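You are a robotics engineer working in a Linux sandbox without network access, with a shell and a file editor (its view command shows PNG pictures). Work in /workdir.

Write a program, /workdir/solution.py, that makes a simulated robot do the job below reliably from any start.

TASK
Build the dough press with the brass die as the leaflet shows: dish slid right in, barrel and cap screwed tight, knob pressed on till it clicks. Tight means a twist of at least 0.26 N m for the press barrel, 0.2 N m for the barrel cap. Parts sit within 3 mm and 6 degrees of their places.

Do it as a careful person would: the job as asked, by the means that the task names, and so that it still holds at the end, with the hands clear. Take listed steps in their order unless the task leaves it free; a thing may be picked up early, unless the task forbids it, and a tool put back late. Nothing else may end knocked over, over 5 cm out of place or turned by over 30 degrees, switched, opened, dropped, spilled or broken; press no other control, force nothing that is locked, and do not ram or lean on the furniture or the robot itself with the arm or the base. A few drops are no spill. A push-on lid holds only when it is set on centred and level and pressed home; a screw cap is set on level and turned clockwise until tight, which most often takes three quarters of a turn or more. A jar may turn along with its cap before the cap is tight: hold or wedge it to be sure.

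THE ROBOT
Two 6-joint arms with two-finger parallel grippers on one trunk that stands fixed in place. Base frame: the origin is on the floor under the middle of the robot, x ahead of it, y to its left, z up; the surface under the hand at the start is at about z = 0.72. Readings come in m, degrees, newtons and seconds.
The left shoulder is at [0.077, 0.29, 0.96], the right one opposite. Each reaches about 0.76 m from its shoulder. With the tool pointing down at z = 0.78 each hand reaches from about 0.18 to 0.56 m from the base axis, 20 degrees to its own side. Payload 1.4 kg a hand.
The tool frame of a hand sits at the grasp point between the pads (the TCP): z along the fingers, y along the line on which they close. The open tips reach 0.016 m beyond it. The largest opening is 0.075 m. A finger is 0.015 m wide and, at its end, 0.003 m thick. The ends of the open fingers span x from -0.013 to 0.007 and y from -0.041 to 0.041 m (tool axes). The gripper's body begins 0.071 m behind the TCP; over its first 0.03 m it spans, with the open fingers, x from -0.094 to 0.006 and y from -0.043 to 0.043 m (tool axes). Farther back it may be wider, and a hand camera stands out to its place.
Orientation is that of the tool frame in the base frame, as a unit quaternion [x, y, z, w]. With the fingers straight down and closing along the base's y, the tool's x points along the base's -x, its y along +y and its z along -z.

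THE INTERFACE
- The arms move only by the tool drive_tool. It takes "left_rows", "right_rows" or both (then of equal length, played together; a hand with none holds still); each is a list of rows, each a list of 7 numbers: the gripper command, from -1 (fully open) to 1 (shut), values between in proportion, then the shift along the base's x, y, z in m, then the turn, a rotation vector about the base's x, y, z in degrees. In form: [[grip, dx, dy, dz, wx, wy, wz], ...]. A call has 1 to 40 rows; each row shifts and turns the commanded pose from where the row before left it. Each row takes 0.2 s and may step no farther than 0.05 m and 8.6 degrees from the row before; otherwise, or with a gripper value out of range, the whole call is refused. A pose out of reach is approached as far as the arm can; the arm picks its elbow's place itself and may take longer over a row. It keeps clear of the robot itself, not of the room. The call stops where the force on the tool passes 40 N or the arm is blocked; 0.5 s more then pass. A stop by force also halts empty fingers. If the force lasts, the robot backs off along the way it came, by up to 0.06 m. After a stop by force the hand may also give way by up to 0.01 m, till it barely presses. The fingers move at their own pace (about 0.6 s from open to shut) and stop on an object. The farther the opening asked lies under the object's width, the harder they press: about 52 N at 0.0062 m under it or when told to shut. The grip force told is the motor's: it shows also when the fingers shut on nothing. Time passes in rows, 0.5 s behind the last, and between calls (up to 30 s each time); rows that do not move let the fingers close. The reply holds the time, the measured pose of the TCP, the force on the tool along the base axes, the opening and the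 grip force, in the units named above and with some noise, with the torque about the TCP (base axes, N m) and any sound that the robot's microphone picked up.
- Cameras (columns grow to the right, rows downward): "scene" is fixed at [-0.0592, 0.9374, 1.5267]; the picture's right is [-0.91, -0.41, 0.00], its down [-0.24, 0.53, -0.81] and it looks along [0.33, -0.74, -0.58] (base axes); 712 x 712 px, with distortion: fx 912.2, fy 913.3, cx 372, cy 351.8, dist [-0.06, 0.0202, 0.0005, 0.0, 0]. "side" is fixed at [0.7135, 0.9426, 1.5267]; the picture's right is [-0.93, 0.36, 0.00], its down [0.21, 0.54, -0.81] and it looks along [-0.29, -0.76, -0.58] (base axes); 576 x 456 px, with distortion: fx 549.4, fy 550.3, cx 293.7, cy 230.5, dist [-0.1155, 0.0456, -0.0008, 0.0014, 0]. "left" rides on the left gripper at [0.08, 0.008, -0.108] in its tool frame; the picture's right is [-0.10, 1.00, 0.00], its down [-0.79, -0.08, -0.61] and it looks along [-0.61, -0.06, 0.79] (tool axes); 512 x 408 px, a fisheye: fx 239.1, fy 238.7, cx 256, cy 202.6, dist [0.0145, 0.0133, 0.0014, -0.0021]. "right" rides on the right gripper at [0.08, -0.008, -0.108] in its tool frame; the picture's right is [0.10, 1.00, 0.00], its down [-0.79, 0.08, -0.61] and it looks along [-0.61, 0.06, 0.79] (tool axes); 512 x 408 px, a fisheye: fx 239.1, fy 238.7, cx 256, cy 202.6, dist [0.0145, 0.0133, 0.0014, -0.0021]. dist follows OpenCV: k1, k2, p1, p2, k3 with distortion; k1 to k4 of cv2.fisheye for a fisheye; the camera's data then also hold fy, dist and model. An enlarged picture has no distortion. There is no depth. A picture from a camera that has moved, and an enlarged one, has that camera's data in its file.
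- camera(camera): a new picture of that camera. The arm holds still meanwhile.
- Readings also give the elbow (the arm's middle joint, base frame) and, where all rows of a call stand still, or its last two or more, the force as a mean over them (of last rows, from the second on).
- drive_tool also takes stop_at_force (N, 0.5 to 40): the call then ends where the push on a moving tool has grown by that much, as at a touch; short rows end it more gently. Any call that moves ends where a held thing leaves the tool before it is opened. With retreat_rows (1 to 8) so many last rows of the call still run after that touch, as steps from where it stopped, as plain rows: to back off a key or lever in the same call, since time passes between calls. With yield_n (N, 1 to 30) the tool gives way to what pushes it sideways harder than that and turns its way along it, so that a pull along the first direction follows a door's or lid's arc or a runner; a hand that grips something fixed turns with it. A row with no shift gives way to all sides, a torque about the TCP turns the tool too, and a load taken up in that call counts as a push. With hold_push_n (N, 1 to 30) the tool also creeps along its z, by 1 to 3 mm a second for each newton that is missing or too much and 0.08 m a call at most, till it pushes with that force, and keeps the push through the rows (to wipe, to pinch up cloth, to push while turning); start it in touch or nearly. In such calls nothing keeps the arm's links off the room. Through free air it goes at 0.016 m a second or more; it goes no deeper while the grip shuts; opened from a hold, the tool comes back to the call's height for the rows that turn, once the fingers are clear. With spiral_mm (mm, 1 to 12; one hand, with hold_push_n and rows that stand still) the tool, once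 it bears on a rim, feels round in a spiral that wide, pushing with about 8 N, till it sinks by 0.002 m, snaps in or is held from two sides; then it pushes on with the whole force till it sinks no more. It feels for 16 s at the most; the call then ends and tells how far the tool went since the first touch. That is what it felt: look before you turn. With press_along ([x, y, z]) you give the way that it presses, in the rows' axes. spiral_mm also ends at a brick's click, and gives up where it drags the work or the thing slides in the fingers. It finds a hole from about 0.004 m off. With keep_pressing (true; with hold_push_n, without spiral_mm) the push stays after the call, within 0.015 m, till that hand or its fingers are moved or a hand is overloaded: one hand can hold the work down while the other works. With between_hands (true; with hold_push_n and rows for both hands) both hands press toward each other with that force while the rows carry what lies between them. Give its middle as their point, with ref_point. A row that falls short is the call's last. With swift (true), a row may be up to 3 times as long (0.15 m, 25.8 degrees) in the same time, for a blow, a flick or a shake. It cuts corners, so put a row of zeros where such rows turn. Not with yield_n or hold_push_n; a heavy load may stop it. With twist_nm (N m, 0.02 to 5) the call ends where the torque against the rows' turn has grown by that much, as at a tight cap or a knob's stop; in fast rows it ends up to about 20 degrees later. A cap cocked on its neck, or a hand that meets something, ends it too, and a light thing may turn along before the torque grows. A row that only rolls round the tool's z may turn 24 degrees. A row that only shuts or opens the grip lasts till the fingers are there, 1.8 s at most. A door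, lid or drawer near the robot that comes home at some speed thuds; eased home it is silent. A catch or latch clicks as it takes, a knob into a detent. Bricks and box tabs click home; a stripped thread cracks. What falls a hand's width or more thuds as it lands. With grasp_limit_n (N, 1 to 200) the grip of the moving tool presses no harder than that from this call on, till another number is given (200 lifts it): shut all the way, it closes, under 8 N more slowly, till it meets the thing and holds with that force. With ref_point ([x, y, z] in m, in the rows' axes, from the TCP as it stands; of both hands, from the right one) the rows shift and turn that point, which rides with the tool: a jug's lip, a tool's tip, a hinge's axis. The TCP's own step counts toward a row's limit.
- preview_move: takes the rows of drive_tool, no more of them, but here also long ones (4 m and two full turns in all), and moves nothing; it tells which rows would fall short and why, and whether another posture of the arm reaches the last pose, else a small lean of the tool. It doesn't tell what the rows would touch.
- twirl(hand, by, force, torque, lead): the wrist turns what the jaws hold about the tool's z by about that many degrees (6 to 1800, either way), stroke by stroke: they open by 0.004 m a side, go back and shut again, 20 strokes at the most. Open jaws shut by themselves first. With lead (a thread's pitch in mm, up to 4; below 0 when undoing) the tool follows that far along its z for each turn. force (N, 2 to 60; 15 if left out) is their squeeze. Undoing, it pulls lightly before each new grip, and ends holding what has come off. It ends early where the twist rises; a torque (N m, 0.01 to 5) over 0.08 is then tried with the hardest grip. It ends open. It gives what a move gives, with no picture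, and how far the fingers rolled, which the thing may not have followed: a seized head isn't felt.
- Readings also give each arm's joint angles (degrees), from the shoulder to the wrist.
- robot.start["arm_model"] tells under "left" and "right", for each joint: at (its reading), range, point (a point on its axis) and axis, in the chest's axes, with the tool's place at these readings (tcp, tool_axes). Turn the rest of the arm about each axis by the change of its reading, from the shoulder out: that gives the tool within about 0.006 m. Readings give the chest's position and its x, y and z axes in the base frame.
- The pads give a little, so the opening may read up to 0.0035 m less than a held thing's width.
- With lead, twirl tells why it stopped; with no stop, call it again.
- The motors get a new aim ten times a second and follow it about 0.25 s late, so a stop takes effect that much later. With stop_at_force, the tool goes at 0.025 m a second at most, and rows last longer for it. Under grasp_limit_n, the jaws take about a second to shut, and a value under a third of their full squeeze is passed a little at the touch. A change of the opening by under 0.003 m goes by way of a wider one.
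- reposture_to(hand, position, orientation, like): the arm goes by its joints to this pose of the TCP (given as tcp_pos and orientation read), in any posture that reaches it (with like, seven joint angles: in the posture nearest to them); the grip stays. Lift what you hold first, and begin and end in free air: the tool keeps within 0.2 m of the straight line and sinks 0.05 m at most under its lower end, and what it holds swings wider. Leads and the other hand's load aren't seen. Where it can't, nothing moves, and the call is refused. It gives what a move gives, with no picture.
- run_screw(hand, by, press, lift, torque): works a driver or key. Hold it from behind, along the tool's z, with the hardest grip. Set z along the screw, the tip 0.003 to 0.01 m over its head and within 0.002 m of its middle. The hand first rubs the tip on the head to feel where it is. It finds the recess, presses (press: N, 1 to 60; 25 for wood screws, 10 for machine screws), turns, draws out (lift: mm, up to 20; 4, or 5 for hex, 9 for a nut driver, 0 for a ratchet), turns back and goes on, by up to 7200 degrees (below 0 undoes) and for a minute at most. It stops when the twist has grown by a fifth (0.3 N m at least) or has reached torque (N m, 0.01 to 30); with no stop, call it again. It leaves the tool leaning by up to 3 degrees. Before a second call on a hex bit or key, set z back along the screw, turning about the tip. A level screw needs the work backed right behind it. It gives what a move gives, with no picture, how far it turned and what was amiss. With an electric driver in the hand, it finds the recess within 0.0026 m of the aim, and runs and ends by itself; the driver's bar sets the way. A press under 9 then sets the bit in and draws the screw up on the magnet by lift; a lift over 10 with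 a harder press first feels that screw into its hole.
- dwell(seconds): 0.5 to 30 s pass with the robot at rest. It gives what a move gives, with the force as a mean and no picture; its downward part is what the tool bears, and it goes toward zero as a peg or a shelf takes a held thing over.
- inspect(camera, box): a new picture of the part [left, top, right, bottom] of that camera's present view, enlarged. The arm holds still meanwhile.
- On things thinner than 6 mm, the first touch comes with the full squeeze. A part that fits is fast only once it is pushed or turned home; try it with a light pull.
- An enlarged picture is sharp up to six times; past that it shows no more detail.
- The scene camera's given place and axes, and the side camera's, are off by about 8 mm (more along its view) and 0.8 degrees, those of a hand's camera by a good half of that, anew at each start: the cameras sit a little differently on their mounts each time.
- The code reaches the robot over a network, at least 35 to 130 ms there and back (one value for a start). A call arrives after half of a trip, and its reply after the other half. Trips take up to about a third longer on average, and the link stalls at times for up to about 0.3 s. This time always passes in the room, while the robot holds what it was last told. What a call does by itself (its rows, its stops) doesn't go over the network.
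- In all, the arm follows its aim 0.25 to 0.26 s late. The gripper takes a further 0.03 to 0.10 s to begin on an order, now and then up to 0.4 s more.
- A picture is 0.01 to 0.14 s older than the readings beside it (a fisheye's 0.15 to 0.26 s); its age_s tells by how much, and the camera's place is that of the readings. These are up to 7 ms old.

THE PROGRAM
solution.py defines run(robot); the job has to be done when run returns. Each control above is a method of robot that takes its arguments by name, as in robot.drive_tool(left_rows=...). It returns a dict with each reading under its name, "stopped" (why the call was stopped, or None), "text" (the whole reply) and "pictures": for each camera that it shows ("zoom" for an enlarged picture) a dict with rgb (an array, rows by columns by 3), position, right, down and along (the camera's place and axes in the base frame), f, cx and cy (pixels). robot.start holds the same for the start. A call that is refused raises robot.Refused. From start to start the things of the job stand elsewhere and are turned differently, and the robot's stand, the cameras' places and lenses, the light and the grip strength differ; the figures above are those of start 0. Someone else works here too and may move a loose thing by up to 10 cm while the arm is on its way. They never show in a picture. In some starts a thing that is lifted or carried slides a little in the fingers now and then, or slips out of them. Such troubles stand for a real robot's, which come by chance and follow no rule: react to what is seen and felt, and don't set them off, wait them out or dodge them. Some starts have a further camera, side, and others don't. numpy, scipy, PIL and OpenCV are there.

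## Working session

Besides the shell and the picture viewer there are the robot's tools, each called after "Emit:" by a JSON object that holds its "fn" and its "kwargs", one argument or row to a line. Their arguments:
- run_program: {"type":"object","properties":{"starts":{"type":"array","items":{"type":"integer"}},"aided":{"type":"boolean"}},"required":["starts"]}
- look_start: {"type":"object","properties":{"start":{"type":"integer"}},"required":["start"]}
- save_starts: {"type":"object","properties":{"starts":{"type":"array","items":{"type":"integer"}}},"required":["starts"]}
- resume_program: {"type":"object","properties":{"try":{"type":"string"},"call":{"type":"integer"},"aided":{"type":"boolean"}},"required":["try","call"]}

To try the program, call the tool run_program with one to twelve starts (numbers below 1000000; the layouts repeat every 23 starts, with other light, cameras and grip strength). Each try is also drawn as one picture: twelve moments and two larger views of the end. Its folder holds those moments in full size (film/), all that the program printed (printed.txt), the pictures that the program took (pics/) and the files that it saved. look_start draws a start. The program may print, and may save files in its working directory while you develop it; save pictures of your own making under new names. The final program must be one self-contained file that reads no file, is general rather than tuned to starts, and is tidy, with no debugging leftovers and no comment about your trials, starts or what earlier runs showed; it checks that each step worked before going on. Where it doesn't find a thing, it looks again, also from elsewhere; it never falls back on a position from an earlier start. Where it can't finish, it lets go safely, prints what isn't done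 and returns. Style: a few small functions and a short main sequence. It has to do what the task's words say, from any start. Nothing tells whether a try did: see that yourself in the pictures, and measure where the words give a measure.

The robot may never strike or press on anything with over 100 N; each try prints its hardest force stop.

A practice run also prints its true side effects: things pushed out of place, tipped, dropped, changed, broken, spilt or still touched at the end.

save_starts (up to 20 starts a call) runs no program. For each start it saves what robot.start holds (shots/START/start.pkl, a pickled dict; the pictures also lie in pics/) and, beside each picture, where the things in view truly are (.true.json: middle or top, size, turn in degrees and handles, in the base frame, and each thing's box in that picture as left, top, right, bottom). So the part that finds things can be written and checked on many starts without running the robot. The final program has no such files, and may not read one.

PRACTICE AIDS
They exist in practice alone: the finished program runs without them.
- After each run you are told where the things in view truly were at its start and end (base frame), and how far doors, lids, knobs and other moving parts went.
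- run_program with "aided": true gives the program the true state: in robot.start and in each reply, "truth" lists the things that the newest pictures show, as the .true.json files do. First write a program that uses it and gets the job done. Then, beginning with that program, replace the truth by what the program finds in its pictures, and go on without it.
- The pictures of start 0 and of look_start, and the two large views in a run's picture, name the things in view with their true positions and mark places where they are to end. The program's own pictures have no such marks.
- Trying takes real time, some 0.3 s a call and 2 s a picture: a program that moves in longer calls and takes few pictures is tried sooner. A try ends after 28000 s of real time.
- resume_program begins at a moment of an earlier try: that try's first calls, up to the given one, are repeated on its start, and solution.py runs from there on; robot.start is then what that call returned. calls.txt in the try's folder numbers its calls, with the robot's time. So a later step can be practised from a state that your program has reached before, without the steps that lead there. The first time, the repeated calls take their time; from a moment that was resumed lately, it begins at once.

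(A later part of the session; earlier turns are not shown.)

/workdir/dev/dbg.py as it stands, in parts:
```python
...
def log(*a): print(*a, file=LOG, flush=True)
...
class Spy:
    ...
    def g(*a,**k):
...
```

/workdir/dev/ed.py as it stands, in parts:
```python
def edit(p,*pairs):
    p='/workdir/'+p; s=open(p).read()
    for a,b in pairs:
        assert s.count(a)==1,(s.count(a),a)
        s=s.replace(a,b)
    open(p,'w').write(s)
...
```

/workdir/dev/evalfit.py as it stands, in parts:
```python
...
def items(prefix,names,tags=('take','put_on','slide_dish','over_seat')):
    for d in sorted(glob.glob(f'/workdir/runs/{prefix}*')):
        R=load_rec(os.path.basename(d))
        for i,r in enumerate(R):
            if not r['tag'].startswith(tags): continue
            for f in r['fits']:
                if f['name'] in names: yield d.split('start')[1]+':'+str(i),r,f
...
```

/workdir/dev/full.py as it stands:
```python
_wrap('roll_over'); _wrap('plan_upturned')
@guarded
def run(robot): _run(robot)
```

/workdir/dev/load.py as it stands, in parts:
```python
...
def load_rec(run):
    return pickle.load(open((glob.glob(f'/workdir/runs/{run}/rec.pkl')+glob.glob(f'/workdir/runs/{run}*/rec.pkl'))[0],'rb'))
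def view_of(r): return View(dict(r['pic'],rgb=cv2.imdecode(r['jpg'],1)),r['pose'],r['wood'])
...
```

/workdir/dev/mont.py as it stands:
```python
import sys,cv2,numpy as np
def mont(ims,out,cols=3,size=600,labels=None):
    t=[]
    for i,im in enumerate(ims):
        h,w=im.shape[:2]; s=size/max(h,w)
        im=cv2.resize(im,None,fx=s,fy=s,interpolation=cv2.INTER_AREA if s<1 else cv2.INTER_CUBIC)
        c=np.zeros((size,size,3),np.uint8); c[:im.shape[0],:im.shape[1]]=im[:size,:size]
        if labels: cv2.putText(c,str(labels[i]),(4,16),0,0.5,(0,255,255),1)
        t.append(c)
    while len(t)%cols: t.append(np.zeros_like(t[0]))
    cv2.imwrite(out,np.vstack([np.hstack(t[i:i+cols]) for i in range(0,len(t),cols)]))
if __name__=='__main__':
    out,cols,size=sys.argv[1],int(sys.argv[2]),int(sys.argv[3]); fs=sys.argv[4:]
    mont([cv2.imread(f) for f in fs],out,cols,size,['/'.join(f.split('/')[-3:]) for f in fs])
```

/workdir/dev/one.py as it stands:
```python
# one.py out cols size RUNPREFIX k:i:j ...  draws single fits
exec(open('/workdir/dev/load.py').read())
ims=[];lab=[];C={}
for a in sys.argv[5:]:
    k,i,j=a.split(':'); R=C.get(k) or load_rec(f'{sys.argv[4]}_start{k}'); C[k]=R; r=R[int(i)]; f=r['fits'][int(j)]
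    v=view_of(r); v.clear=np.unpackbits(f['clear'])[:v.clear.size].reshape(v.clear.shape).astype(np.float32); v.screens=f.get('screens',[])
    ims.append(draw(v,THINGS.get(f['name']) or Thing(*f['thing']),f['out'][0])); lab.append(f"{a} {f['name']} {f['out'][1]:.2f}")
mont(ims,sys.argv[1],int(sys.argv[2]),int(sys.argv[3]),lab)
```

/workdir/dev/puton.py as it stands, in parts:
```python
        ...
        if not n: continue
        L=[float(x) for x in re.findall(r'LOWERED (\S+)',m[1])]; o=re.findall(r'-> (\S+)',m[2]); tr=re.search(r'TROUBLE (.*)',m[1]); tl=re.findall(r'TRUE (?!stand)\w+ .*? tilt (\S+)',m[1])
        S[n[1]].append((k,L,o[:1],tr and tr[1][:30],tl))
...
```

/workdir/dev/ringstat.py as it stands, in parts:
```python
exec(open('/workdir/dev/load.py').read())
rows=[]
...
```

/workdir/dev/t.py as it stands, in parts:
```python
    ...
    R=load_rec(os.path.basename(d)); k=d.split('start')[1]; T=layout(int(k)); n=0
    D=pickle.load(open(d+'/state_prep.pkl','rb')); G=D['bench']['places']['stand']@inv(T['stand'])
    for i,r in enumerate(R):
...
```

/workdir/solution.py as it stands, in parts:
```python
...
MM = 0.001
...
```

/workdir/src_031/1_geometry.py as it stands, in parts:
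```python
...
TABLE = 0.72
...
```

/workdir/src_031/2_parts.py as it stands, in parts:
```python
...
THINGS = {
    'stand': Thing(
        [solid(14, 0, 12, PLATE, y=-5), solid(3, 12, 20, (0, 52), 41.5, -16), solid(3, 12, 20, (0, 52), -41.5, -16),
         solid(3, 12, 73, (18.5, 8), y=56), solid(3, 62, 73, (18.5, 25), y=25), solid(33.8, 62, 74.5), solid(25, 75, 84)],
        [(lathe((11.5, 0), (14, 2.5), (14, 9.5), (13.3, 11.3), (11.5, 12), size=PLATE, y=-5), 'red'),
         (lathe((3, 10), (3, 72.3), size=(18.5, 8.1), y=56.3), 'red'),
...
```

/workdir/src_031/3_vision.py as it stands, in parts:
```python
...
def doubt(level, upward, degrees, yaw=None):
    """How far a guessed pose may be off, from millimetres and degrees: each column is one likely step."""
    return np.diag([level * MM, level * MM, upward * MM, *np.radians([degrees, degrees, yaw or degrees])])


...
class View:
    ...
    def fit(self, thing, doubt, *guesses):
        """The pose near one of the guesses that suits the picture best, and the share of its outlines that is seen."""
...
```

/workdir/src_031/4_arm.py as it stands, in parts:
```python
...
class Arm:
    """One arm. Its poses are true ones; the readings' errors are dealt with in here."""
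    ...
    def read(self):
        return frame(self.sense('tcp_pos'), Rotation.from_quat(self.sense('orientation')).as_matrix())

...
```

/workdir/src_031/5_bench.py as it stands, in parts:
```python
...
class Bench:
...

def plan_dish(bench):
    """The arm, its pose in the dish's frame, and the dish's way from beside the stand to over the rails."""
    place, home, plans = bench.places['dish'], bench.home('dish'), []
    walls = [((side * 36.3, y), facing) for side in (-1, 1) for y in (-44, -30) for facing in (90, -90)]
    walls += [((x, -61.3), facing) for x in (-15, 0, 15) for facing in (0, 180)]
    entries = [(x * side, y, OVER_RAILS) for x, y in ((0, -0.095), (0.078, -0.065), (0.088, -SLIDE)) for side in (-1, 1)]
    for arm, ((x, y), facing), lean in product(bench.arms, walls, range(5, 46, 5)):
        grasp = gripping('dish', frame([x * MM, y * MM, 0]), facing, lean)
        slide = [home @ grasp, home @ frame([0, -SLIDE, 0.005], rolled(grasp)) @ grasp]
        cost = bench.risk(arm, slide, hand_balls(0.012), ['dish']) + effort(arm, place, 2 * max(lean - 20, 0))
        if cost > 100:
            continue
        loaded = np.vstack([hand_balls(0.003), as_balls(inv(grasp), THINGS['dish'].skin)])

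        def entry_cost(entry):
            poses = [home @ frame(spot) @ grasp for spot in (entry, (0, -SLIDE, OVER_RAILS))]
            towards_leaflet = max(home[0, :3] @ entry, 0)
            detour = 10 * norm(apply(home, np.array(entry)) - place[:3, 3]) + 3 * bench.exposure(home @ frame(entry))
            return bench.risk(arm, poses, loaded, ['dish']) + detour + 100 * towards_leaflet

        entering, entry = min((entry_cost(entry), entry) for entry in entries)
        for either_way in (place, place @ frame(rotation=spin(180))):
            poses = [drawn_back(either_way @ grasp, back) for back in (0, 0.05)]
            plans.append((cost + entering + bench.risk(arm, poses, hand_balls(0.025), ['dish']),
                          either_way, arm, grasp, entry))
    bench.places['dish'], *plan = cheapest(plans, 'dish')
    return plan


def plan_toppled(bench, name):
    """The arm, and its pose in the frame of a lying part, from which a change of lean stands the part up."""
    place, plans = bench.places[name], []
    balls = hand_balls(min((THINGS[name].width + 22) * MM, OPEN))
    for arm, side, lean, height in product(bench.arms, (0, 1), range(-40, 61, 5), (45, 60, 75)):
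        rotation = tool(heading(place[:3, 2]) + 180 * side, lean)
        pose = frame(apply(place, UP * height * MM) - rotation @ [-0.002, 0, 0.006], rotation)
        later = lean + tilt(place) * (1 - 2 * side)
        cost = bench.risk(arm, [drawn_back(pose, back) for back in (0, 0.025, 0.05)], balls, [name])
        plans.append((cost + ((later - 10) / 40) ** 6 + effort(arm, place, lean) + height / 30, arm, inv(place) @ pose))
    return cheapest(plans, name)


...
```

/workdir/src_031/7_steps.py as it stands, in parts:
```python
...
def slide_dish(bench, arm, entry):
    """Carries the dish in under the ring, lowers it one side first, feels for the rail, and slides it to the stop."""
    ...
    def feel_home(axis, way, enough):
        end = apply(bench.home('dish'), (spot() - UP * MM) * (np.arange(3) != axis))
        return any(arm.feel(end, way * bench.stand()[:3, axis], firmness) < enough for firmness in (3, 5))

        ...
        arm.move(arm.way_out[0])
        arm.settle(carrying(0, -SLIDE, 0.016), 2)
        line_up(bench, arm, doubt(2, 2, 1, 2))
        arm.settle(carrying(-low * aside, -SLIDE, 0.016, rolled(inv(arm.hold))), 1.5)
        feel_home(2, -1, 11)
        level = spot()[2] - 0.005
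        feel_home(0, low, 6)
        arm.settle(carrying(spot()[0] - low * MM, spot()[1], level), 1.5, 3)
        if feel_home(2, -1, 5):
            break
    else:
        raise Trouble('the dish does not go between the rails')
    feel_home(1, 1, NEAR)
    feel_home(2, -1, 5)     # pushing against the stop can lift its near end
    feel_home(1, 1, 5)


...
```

```bash
cd /workdir && python3 dev/sq.py 031_start221 "slide_dish" 75 -v | cut -c1-150
```

```text
== slide_dish (0.07, -0.06, 0.02)
#62 r n35 p [394,-100,790] F [-1.5,-1.1,-1.1] T [-0.02,0.02,-0.01] gap 2.6 53.0
pic 33 dish 0.77 moved [-0.3 -0.5 1.4 0.9 1.3 0.4]
pic 33 press 0.71 moved [-3.1 0.1 -0.2 0.1 0.3 0.4]
#64 r n4 p [392,-96,782] F [-0.2,0.7,-1.2] T [-0.02,0.11,0.02] gap 2.6 52.8
#65 r n3 p [389,-97,776] F [2.0,0.8,-0.6] T [-0.04,0.11,0.02] gap 2.6 52.8
#66 r n3 p [389,-97,776] F [0.3,-0.4,-1.4] T [-0.03,0.08,0.0] gap 2.6 52.9
#67 r n3 p [392,-96,780] F [-4.8,-1.8,-0.6] T [0.04,0.06,-0.03] gap 2.6 53.3
#68 r n14 p [429,-10,782] F [-0.9,-1.9,-1.5] T [0.01,0.09,0.0] gap 2.6 52.9
#69 r n3 p [427,-12,777] F [0.1,0.9,-1.5] T [-0.01,0.06,-0.04] gap 2.6 53.4
#70 r n3 p [427,-13,777] F [-0.4,-0.8,-0.8] T [-0.02,0.06,0.03] gap 2.6 53.3
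#71 r n3 p [426,-12,775] F [3.9,2.6,-1.3] T [-0.04,0.14,0.02] gap 2.6 53.2
pic 34 dish 0.87 moved [0.2 -0.1 -0.5 -0.6 -0.2 -0.3]
pic 34 press 0.83 moved [-0.4 1.1 1.4 0.2 0 -0.1]
#73 r n4 p [423,-10,771] F [0.9,1.4,-1.4] T [-0.03,0.07,0.02] gap 2.6 52.9
#74 r n3 p [424,-7,777] F [0.5,0.3,-2.0] T [-0.02,0.09,0.01] gap 2.6 53.1
#75 r n3 p [425,-6,778] F [0.4,0.3,-1.8] T [-0.03,0.03,0.01] gap 2.6 53.6
#76 r n3 p [427,-5,778] F [0.0,1.3,-1.3] T [-0.04,0.09,0.02] gap 2.6 52.8 h16.1[2.2 0.7 0] s [5 4 4]
#77 r n3 p [427,-5,776] F [0.8,0.7,-0.8] T [-0.05,0.05,0.01] gap 2.6 53.1 h14.1[2.1 1.2 0] s [4 3 3]
#78 r n3 p [426,-5,772] F [0.6,-0.3,-1.0] T [-0.09,0.09,-0.01] gap 2.6 53.0 h11.0[1.3 0.6 0] s [3 3 2]
#79 r n3 p [425,-6,769] F [-1.0,0.3,0.0] T [-0.11,0.07,-0.03] gap 2.6 53.2 h7.3[0.4 0.2 0] s [4 3 2]
#80 r n3 p [425,-5,768] F [1.0,1.2,2.8] T [-0.18,0.05,-0.01] gap 2.6 53.1 h6.8[0.5 0.4 0] s [3 3 -2]
#81 r n3 p [425,-5,767] F [0.1,0.6,2.4] T [-0.19,0.07,-0.04] gap 2.6 52.9 h6.2[0.5 0.6 0] s [3 2 -5]
#82 r n3 p [425,-5,767] F [-1.0,-0.7,3.1] T [-0.22,0.07,-0.05] gap 2.6 53.2 h5.3[0.7 1.1 0] s [3 1 -8]
#83 r n3 p [425,-4,766] F [-1.2,-0.9,5.8] T [-0.16,0.08,-0.01] gap 2.6 53.3 h4.5[0.8 1.4 0] s [2 1 -11]
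#84 r n3 p [425,-4,765] F [-0.3,-0.7,6.9] T [-0.21,-0.05,-0.06] gap 2.6 52.5 h4.0[0.8 1.5 0] s [2 0 -15]
#85 r n4 p [426,-4,766] F [-3.0,-2.5,3.0] T [0.01,0.02,-0.05] gap 2.6 53.4 h4.6[1.2 1.5 0] s [4 2 -8]; L4.0
#86 r n3 p [426,-5,766] F [-2.1,-0.8,3.7] T [-0.13,0.09,-0.03] gap 2.6 53.6 h11.1[0.5 0.1 1.2] s [4 -1 -8]
#87 r n3 p [427,-6,766] F [-0.7,0.4,4.5] T [-0.18,0.1,-0.05] gap 2.6 53.7 h10.5[1.1 0.1 1.3] s [3 -5 -9]
#88 r n3 p [427,-6,766] F [0.3,1.5,3.9] T [-0.17,0.07,-0.01] gap 2.6 52.8 h10.9[1.1 0.1 0.9] s [3 -8 -10]
#89 r n3 p [427,-7,766] F [-0.3,1.8,4.0] T [-0.15,0.07,-0.02] gap 2.6 53.2 h11.0[1 0.1 1.5] s [3 -12 -10]
#90 r n4 p [427,-6,766] F [-3.6,-1.4,3.1] T [-0.12,0.02,-0.02] gap 2.6 53.1 h11.2[1.1 0.1 1] s [2 -5 -10]; L11.0
#91 r n3 p [428,-7,766] F [-0.9,0.2,4.3] T [-0.16,0.07,-0.05] gap 2.6 52.9 h10.7[1.7 0.2 1.1] s [1 -8 -11]
#92 r n3 p [428,-8,765] F [1.0,1.4,4.3] T [-0.17,0.03,-0.05] gap 2.6 53.4 h10.1[2.1 0.3 1.2] s [0 -11 -11]
#93 r n3 p [428,-8,765] F [1.2,3.0,5.7] T [-0.2,0.04,-0.09] gap 2.6 53.2 h10.1[1.7 0.2 1.2] s [0 -15 -11]
#94 r n3 p [431,-13,765] F [0.8,1.5,4.2] T [-0.12,0.08,-0.05] gap 2.5 53.1 h4.7[4.1 0.5 1.4] s [-4 -14 -12]
#95 r n3 p [431,-18,765] F [1.9,2.8,4.0] T [-0.15,0.05,0.0] gap 2.1 53.4 h-0.1[4.2 0.5 1.9] s [-6 -13 -13]
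#96 r n3 p [431,-21,764] F [0.4,2.4,3.6] T [-0.19,0.0,0.03] gap 2.1 53.3 h-2.5[3.7 0.5 1.6] s [-6 -15 -13]
#97 r n3 p [431,-22,764] F [0.5,2.7,4.2] T [-0.18,0.04,0.03] gap 2.1 53.7 h-2.8[3.5 0.4 1.8] s [-6 -18 -13]
#98 r n3 p [431,-23,765] F [-0.4,3.5,4.3] T [-0.23,0.0,0.07] gap 2.1 53.3 h-3.3[3.5 0.4 2.5] s [-5 -21 -14]
#99 r n3 p [431,-24,765] F [-0.6,4.5,4.4] T [-0.15,0.02,0.06] gap 2.1 52.7 h-3.4[3.1 0.4 3.1] s [-4 -24 -15]
#100 r n3 p [431,-25,766] F [-0.6,4.0,4.8] T [-0.13,0.0,0.07] gap 2.1 53.2 h-3.5[3 0.4 3.2] s [-4 -27 -15]
#101 r n3 p [431,-26,766] F [-1.5,4.6,4.4] T [-0.09,-0.01,0.06] gap 2.1 53.1 h-3.8[2.8 0.3 3.4] s [-3 -30 -16]
#102 r n4 p [431,-23,765] F [-2.2,1.1,1.7] T [-0.03,0.08,0.15] gap 2.1 53.0 h-2.9[3.3 0.4 2.2] s [0 -18 -12]; L-3.8
#103 r n4 p [432,-17,763] F [-2.9,-0.8,3.8] T [0.2,0.09,0.09] gap 2.1 52.4
#104 r n3 p [432,-16,764] F [-1.0,-0.3,6.2] T [0.33,0.1,0.06] gap 2.1 52.7
#105 r n3 p [432,-15,764] F [-2.0,0.0,7.3] T [0.3,0.1,0.05] gap 2.1 53.1
#106 r n3 p [432,-15,765] F [-0.1,-0.1,5.2] T [0.26,0.1,0.06] gap 2.1 53.1
#107 r n3 p [431,-15,765] F [0.1,1.0,4.4] T [0.22,0.09,0.03] gap 2.1 52.8
#108 r n3 p [431,-15,765] F [0.1,0.0,3.5] T [0.26,0.13,0.02] gap 2.1 52.9 h4.0[0.1 -0.2 0] s [-4 -15 -13]
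#109 r n3 p [432,-15,764] F [0.5,-0.6,6.6] T [0.24,0.1,0.05] gap 2.1 53.1 h3.3[0.1 -0.4 0] s [-4 -15 -16]
#110 r n3 p [431,-15,764] F [0.0,-0.3,8.0] T [0.32,0.16,0.07] gap 2.1 53.1 h3.0[0.1 -0.1 0] s [-4 -15 -20]
#111 r n3 p [432,-15,764] F [-0.9,-0.1,8.3] T [0.31,0.13,0.06] gap 2.1 52.8 h3.0[0.2 0.2 0] s [-4 -15 -24]
#112 r n4 p [431,-14,765] F [-0.9,-1.1,5.5] T [0.22,0.13,0.06] gap 2.1 53.1 h3.6[0.1 0.7 0] s [-4 -16 -15]
#113 r n3 p [432,-15,765] F [2.3,1.3,4.9] T [0.23,0.13,0.0] gap 2.1 53.2 h4.1[0.5 0 0] s [-5 -16 -12]
#114 r n3 p [432,-15,765] F [-0.9,1.5,3.0] T [0.25,0.07,0.02] gap 2.1 52.9 h4.5[0.7 -0.7 0] s [-3 -15 -8]; L3.0
#115 r n3 p [432,-16,765] F [-2.5,0.4,2.5] T [0.2,0.1,0.02] gap 2.1 52.5 h12.2[0.1 -0.7 0.8] s [0 -14 -9]
#116 r n3 p [433,-16,765] F [-4.1,-1.8,3.3] T [0.22,0.1,0.06] gap 2.1 53.4 h11.9[0.1 -0.8 -0.1] s [4 -13 -10]
#117 r n3 p [435,-16,765] F [-3.7,-0.3,1.9] T [0.14,0.13,-0.01] gap 2.1 53.3 h9.8[0.1 -1.1 -0.2] s [5 -12 -10]
#118 r n3 p [440,-16,766] F [-3.0,-1.0,4.0] T [0.2,0.08,0.02] gap 2.1 52.8 h5.1[0.2 -1.9 0.2] s [5 -11 -10]
#119 r n3 p [443,-15,766] F [-1.8,0.7,4.2] T [0.16,0.08,0.03] gap 2.1 52.9 h1.8[0.2 -1.4 0.2] s [5 -10 -10]
#120 r n3 p [446,-14,766] F [-3.8,-1.9,4.5] T [0.2,0.02,0.06] gap 2.1 53.2 h-0.9[0.1 -1.1 0] s [6 -10 -10]
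#121 r n3 p [447,-14,766] F [-4.5,-1.3,4.4] T [0.26,-0.11,0.02] gap 2.1 53.3 h-1.0[0.2 -1.3 -0.7] s [10 -8 -11]
#122 r n3 p [447,-14,766] F [-6.4,-2.8,3.6] T [0.24,-0.21,0.0] gap 2.2 53.3 h-0.7[0.2 -1.6 -1.2] s [13 -7 -11]
#123 r n3 p [447,-14,766] F [-5.2,-1.7,4.2] T [0.25,-0.29,0.03] gap 2.3 53.4 h-0.8[0.2 -1.7 -1.7] s [17 -6 -10]
#124 r n4 p [447,-14,766] F [-1.2,1.4,3.7] T [0.18,-0.06,0.03] gap 1.9 53.4 h-1.0[0.2 -1.8 -0.4] s [9 -9 -9]; L-0.8
#125 r n3 p [447,-15,766] F [-0.4,0.3,5.4] T [0.26,-0.07,0.04] gap 1.9 53.3 h2.8[0.1 -0.2 0] s [9 -9 -13]
#126 r n3 p [447,-14,765] F [-3.1,-0.8,6.6] T [0.24,-0.07,0.07] gap 1.9 53.2 h2.5[0 -0.1 0] s [9 -9 -17]
#127 r n3 p [447,-14,765] F [-4.1,-0.6,7.5] T [0.25,-0.06,0.04] gap 1.9 52.9 h2.2[-0.1 -0.1 0] s [9 -9 -20]
#128 r n3 p [447,-14,765] F [-3.9,-1.2,8.7] T [0.27,-0.09,0.04] gap 1.9 53.9 h1.8[-0.2 0 0] s [9 -9 -24]
#129 r n4 p [447,-14,765] F [-3.8,-0.5,6.3] T [0.19,-0.06,0.03] gap 1.9 53.0 h2.4[-0.2 0 0] s [9 -9 -15]
#130 r n3 p [446,-14,766] F [0.0,1.0,4.9] T [0.23,0.04,0.01] gap 1.9 53.4 h2.9[-0.3 0.1 0] s [6 -9 -11]
#131 r n3 p [446,-14,766] F [0.0,-0.2,2.6] T [0.18,0.03,0.04] gap 1.9 53.0 h3.1[-0.3 0.1 0] s [6 -8 -7]; L1.8
#132 r n3 p [447,-15,766] F [-4.7,-1.7,3.6] T [0.19,-0.13,0.08] gap 1.9 52.7 h-0.6[0 -0.3 0.4] s [10 -8 -8]
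#133 r n3 p [447,-15,766] F [-5.6,-2.3,3.2] T [0.2,-0.2,0.02] gap 2.1 53.1 h-1.1[0.1 -0.4 0.2] s [13 -7 -8]
```

```bash
cd /workdir && python3 dev/one.py /tmp/o.png 3 420 027 2>/dev/null; python3 dev/one.py /tmp/o.png 3 420 031 221:33:0 221:34:0 221:34:1 221:35:0 221:36:0 221:36:1; python3 dev/sq.py 031_start222 "plan_dish" 16 | cut -c1-400; python3 dev/sq.py 031_start229 "plan_dish" 5 | cut -c1-400; cat dev/dishlog.py | head -30
```

```text
== plan_dish; cost dish 5.6; -> ('right', array([-12., -61., 28]), 'lean 20', (0, -0.09, 0.02))
== take dish <30 dish .91 m[-2.6 12.1 -3.2]> <31 dish .90 m[1.7 -0.3 .5]>
#62 r n6 p [450,-193,767] F [-0.4,-0.5,0.6] T [0.02,0.02,0.0] gap 0.0 22.8 STOP row 6 (right hand): the held thing left the tool; row 6 (right hand): the held thing left the tool;
TROUBLE the dish is not between the fingers
== clear_hands
== over_seat dish <32 dish .00 m[0.9 .3 3.6]> <32 dish .00 m[0.5 .3 3.7]> <32 dish .00 m[0.4 .2 3.6]>; -> inf
== survey ['dish'] <34 dish .68 m[0.1 3.5 -7.5]> <34 dish .74 m[-0.3 -0.4 .3]>
== plan_dish; cost dish 5.5; -> ('right', array([-12., -61., 28]), 'lean 20', (0, -0.09, 0.02))
== take dish <35 dish .91 m[0.2 3.5 4.5]> <36 dish .89 m[1.4 -1.2 1.1]>
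== slide_dish (0, -0.09, 0.02) <37 dish .77 m[0.2 -0.8 3.9]> <37 press .76 m[-1 2.1 1.8]> <38 dish .85 m[0 -0.4 .3]> <38 press .79 m[1.1 -1.8 .4]>; L4.8; L-3.3; L-0.3; L0.3; L-3.5; L-0.1
== over_seat dish <39 dish .83 m[1.3 .7 -0.8]> <39 press .79 m[0.3 0 -0.3]>; -> 0.6
CHECKPOINT dish call 145
== plan_round die; cost die 3.2; -> ['left', 'lean 25 yaw -21', -8]
== take die <40 die .91 m[-2.1 -0.4 .1]> <41 die .88 m[-0.6 0 .1]>
== put_on <42 die .96 m[-0.8 .3 -0.7]> <42 press .83 m[-1.5 -1.5 -1.1]> <43 die .92 m[-0.1 .1 .1]> <43 press .92 m[0.2 .3 .3]>; L-0.7
== over_seat die <44 die .88 m[-0.2 -0.1 .2]> <44 press .87 m[-0.1 0 0]>; -> 0.2
== plan_dish; cost dish 3.8; -> ('right', array([-15., -61., 27]), 'lean 10', (0.07, -0.06, 0.02))
== take dish <32 dish .77 m[-1.9 .6 0]> <33 dish .75 m[-1.2 .8 .3]>
== slide_dish (0.07, -0.06, 0.02) <34 dish .83 m[-0.3 .2 -2.1]> <34 press .78 m[-1.5 .6 1.1]> <35 dish .92 m[0.1 -0.3 .1]> <35 press .86 m[0.5 .9 1.4]>; L4.7; L-1.9; L-0.6; L0.4; L-4.1; L0.2
== over_seat dish <36 dish .86 m[0.9 1.7 -1.4]> <36 press .81 m[1.7 -1 -0.6]>; -> 2.7
CHECKPOINT dish call 126
import sys,re
for r in sys.argv[1:]:
    on=False; s=''
    for l in open(f'/workdir/runs/{r}/log.txt'):
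        if l.startswith('== slide_dish'): on=True; s+=f'\n{r}: '; continue
        if l.startswith(('== plan_round','== clear_hands','CHECKPOINT dish')): on=False
        if not on: continue
        m=re.match(r'\s+height (\S+) lateral \[(.*?)\]',l)
        if m: s+=m[1]+' '
        elif 'LOWERED' in l: s+='| '
        elif 'fit dish' in l: s+='<%s e%s> '%(re.search(r'share (\S+)',l)[1],re.sub(r'\s+',' ',l.split('err')[-1].strip()))
        elif 'TRUE dish' in l: s+=' TRUE '+re.sub(r'@.*','',l.strip()[10:])
        elif 'TROUBLE' in l or '->' in l and 'MOVED' not in l: s+=l.strip()+' '
    print(s)
```

View /tmp/o.png

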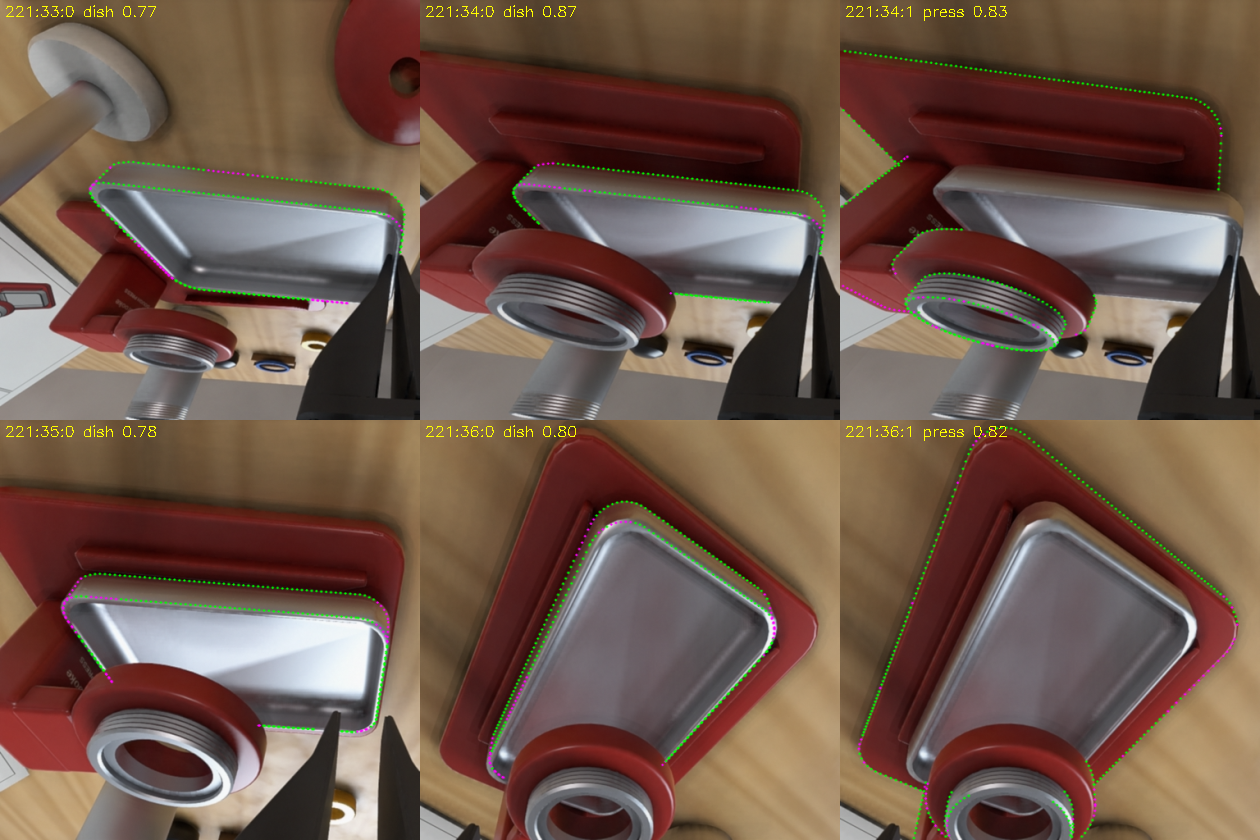

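```bash
cd /workdir && cat > dev/dishstat.py <<'E'
exec(open('/workdir/dev/load.py').read())
import re
for d in sorted(glob.glob('runs/02[3-7]_start*')+glob.glob('runs/03[1-9]_start*')):
    if not os.path.exists(d+'/rec.pkl'): continue
    t=open(d+'/log.txt').read()
    segs=re.findall(r'== slide_dish(.*?)(?:== over_seat|== clear_hands|$)',t,re.S)
    Ls=[' '.join(re.findall(r'LOWERED (\S+)',s)) for s in segs]
    grip=re.findall(r"== plan_dish.*?array\(\[\s*(\S+?)\.?,\s*(\S+?)\.?,",t,re.S)
    R=pickle.load(open(d+'/rec.pkl','rb')); out=[]
    for i,r in enumerate(R):
        if r['tag']!='over_seat dish' or r['fits'][-1]['name']!='press': continue
        f=r['fits'][-2]; v=view_of(r); v.clear=np.unpackbits(f['clear'])[:v.clear.size].reshape(v.clear.shape).astype(np.float32); v.screens=f['screens']
        P=r['fits'][-1]['out'][0]; g=f['guess']
        p,s=v.fit(THINGS['dish'],doubt(4,5,8,3),g)
        rel=lambda q:np.degrees(Rotation.from_matrix(g[:3,:3].T@q[:3,:3]).as_rotvec())
        tr=r['truth'].get('dish'); out.append(f"roll {rel(f['out'][0])[1]:.1f}/{rel(p)[1]:.1f}"+(f" T{tr['tilt']:.0f}" if tr and tr['tilt']>1 else ''))
    if Ls: print(d[6:].replace('_start',':'),grip[0],' || '.join(Ls),'|',', '.join(out))
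E
python3 dev/dishstat.py | tr -d "'()"
```

```text
23:47 -25, -61 6.2 1.1 7.6 -1.4 || 6.2 -10.3 || 4.7 -4.8 | roll 6.3/6.3 T6, roll 5.4/5.6 T6, roll 7.2/8.4 T6, roll 5.1/8.1 T6
23:50 -36, -50 6.9 -1.2 1.7 0.4 | roll -0.3/-0.3
23:51 36, -47 7.0 -2.5 3.4 0.1 | roll 1.8/1.9
23:53 -12, -61 6.7 0.4 2.2 -0.7 | roll -0.2/-0.1
23:54 20, -61 7.9 -3.6 7.8 -2.1 | roll -0.2/-0.2
23:56 3, -61 6.2 0.2 2.0 -1.2 | roll 0.9/1.4
23:57 -7, -61 5.8 -1.6 1.8 -0.1 | roll -0.1/-0.1
23:58 18, -61 5.7 -2.6 0.9 -1.3 | roll -1.3/-2.2
23:61 -12, -61 5.7 -2.1 1.5 0.7 | roll 0.2/0.2
23:63 -36, -28 -1.7 -2.0 -5.6 2.4 | roll -4.6/-6.1, roll -1.4/-1.5
24:28 -36, -47 5.8 -1.1 0.8 -0.2 | roll 0.2/0.3
24:47 -25, -61 6.8 -3.0 0.9 1.7 1.6 | roll 0.6/0.4
24:54 20, -61 9.1 -3.5 2.8 -2.0 | roll 0.3/0.3
24:63 -36, -28 2.2 -3.9 -2.6 26.3 4.6 | roll -1.5/-1.6
24:70 -25, -61 7.8 -3.7 2.0 -0.6 | roll -0.3/-0.3
24:72 -18, -61 6.8 -3.6 1.7 -1.2 | roll 1.8/-0.3
24:86 -36, -28 2.2 -4.3 -2.3 24.3 0.9 | roll -5.9/-5.8, roll -0.0/-2.7
24:93 -25, -61 7.9 -0.6 0.6 16.8 0.1 | roll -0.4/-0.4
25:109 -36, -28 0.5 -2.6 -4.6 21.2 2.9 -8.2 3.1 | roll -4.4/-4.8, roll -3.7/-3.8
25:116 -25, -61 8.1 -7.3 3.3 -0.1 1.3 0.2 | roll 0.5/0.4
25:75 -36, -41 7.6 -3.0 1.6 -1.8 -0.8 -2.0 | roll 0.3/0.4
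25:78 -12, -61 5.4 -0.7 0.2 -0.8 -2.5 -0.8 | roll -0.1/-0.1
25:82 20, -61 7.6 -3.6 1.2 -3.0 -1.6 -2.8 | roll 0.4/0.9
25:83 -12, -61  || 5.4 -3.0 0.2 1.8 -2.2 1.5 | roll -3.0/-7.3 T6, roll 0.2/0.2
25:85 -12, -61 6.8 -1.2 1.6 -1.5 -1.0 -1.8 | roll -1.0/-2.6
25:87 3, -61 2.8 12.4 -1.0 -2.5 10.0 -0.8 -7.3 -0.4 || 2.6 18.2 20.7 3.2 -0.9 || 7.3 -3.4 1.2 8.0 0.4 -3.5 0.3 | roll 0.1/-0.2 T10, roll -0.9/-1.0, roll 10.3/-2.9, roll 0.9/-0.0
25:88 -12, -61 5.6 -1.1 0.3 13.8 -0.6 -3.3 -0.6 | roll -1.3/-1.3
25:89 -12, -61 4.0 -1.6 -1.2 -0.0 -5.1 0.3 | roll -0.7/-1.1
25:90 -12, -61 7.6 0.1 1.7 -0.7 -1.6 -1.0 | roll -0.5/-0.5 T9, roll -0.2/-0.2
25:91 -15, -61 7.4 -2.7 2.1 -0.2 -0.5 -0.2 | roll -0.1/-0.3
26:1 -25, -61 7.3 -1.3 0.3 19.3 -0.5 -5.3 -0.5 | roll 0.7/0.8
26:17 -36, -28 1.7 -4.3 -3.0 22.1 1.1 -6.3 1.0 | roll -2.3/-3.8
26:3 -18, -61 6.3 -2.0 -0.4 -2.0 -2.4 -1.9 | roll 0.9/0.9
26:4 -36, -50 7.8 -2.9 2.3 1.4 1.1 1.1 | roll 0.5/0.6
26:83 -12, -61 3.5 -3.7 -1.6 0.4 -4.4 0.6 | roll -0.1/-0.1
26:87 -12, -61 4.3 -1.0 -1.1 -1.4 -3.7 -1.6 | roll -0.4/-0.4
26:89 -12, -61 3.6 -1.8 -1.2 -0.1 -4.1 -0.2 | roll -0.2/-1.1
26:90 -12, -61 7.1 -0.6 1.3 -0.6 -0.9 -1.2 | roll -0.5/0.3
27:200 -12, -61 3.6 -1.1 -1.4 -1.0 -4.2 -1.5 | roll -1.4/-1.4
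27:201 -36, -28 3.9 -4.2 -0.7 4.3 2.6 2.1 2.5 | roll -2.9/-4.2
27:202 -12, -61 3.1 -1.1 -1.5 -1.2 -5.1 -1.2 | roll 0.7/-1.7
27:203 -12, -61 4.3 -1.1 -0.9 12.2 -0.3 -3.3 -0.4 | roll -1.0/-1.0
27:204 -12, -61 4.4 -1.3 -0.7 0.1 -3.4 -0.1 | roll -0.4/-3.0
27:205 -12, -61 6.8 -1.2 1.5 -0.1 -0.9 -1.0 | roll -0.4/-0.1
27:207 -12, -61 3.7 -1.4 -1.2 -0.9 -3.8 -1.5 | roll -0.6/-0.6
27:208 -25, -61 6.9 -2.3 0.2 2.4 -1.5 1.5 | roll 0.8/0.8
27:209 -12, -61 6.2 -0.6 0.7 -2.6 -1.7 -3.1 | roll -1.5/-1.5
27:210 -18, -61 9.6 -4.4 3.4 -0.9 0.3 -1.2 | roll -0.3/0.9
27:211 -36, -50 6.5 -2.4 2.0 1.0 1.1 0.6 | roll -0.1/-0.1
31:212 -36, -47 4.5 -1.2 -0.0 -0.8 -2.1 -0.7 | roll -0.4/-0.4
31:213 -18, -61 4.7 -1.4 -1.0 -2.8 -1.9 -2.9 | roll -0.4/-0.4
31:214 -12, -61 7.7 -1.3 2.6 12.0 -0.2 -0.8 -0.3 | roll -0.3/-0.3
31:215 20, -61 8.5 -4.1 1.7 -2.4 -0.3 -2.4 | roll -0.8/-0.1
31:216 -12, -61 5.3 -0.2 0.9 -0.7 -2.1 -1.0 | roll -0.5/0.4
31:217 3, -61 4.6 11.2 -3.9 -1.3 -1.9 -1.8 -1.9 | roll -1.1/-1.1
31:218 -7, -61 6.3 -1.6 0.8 -0.5 -2.4 -0.8 | roll 0.9/0.9
31:219 -12, -61 5.0 -0.7 -0.1 -1.4 -2.5 -1.8 | roll -0.2/-0.2
31:220 36, -49 9.1 -4.0 1.6 -1.2 -1.1 -1.5 | roll -0.0/0.3
31:221 3, -61 4.0 11.0 -3.8 3.0 -0.8 1.8 -0.8 | roll -5.5/-5.4, roll -2.7/-2.9
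31:222 -12, -61 4.8 -3.3 -0.3 0.3 -3.5 -0.1 | roll -0.9/-0.7
31:229 -15, -61 4.7 -1.9 -0.6 0.4 -4.1 0.2 | roll -0.3/-0.3
```

```bash
cd /workdir && cat > dev/dishplans.py <<'E'
exec(open('/workdir/dev/load.py').read())
import re
src=open('/workdir/src/5_bench.py').read(); code=src[src.index('def plan_dish'):src.index('def plan_toppled')]
seen={}
for d in sorted(glob.glob('runs/02[5-7]_start*')+glob.glob('runs/031_start*')):
    if os.path.exists(d+'/state_prep.pkl'): seen[int(d.split('start')[1])%23]=d
_c=cheapest; C=[0]
def cheapest(p,n): C[0]=min(x[0] for x in p); return _c(p,n)
for k,d in sorted(seen.items()):
    out=[]
    for xs in ('(-15, 0, 15)','(-15, 15)'):
        exec(re.sub(r'for x in \(-15.*?15\) for facing',f'for x in {xs} for facing',code))
        D=pickle.load(open(d+'/state_prep.pkl','rb')); bench=Bench.__new__(Bench); vars(bench).update(D['bench']); bench.arms=[]
        for a0 in D['arms']:
            a=Arm.__new__(Arm); vars(a).update(a0); bench.arms.append(a)
        bench.floor=TABLE
        try: a,g,e=plan_dish(bench); out.append(f"{C[0]:.1f} {a.side[0]} {(g[:2,3]*1e3).round()} L{np.degrees(np.arccos(-g[2,2])):.0f}")
        except Trouble: out.append('X')
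    print(k,out[0] if out[0]==out[1] else ' => '.join(out))
E
time python3 dev/dishplans.py
```

```text
0 2.7 r [-12. -61.] L20
1 14.4 r [-25. -61.] L45
2 3.5 r [-12. -61.] L20
3 3.6 r [-18. -61.] L20
4 5.9 r [-36. -50.] L30
5 5.0 r [-36. -47.] L20
6 4.1 r [-18. -61.] L20
7 3.8 r [-12. -61.] L20
8 4.5 r [ 20. -61.] L25
9 2.8 r [-12. -61.] L20
10 3.7 r [  3. -61.] L20 => 3.7 r [ 18. -61.] L20
11 5.9 r [ -7. -61.] L35
12 3.5 r [-12. -61.] L20
13 5.9 r [ 36. -49.] L25
14 4.3 r [  3. -61.] L20 => 4.3 r [-12. -61.] L20
15 5.6 r [-12. -61.] L20
16 3.6 r [-12. -61.] L20
17 9.6 r [-36. -28.] L15
18 3.3 r [-12. -61.] L20
19 4.6 r [-12. -61.] L20
20 3.2 r [-12. -61.] L20
21 3.6 r [-12. -61.] L20
22 3.8 r [-15. -61.] L10
real	1m5.917s
user	1m5.924s
sys	0m0.080s
```

```bash
cd /workdir && python3 - <<'E'
exec(open('/workdir/dev/ed.py').read())
edit('src/5_bench.py',("for x in (-15, 0, 15) for facing","for x in (-15, 15) for facing"))
edit('src/7_steps.py',("""        if feel_home(2, -1, 5):
            break""","""        if feel_home(2, -1, min(level / MM + 2, 5)):
            break"""))
E
./build.sh dev/full.py; rm -rf src_032; cp -r src src_032; python3 -m pyflakes solution.py 2>/dev/null | head
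```

```text
1607 solution.py
```

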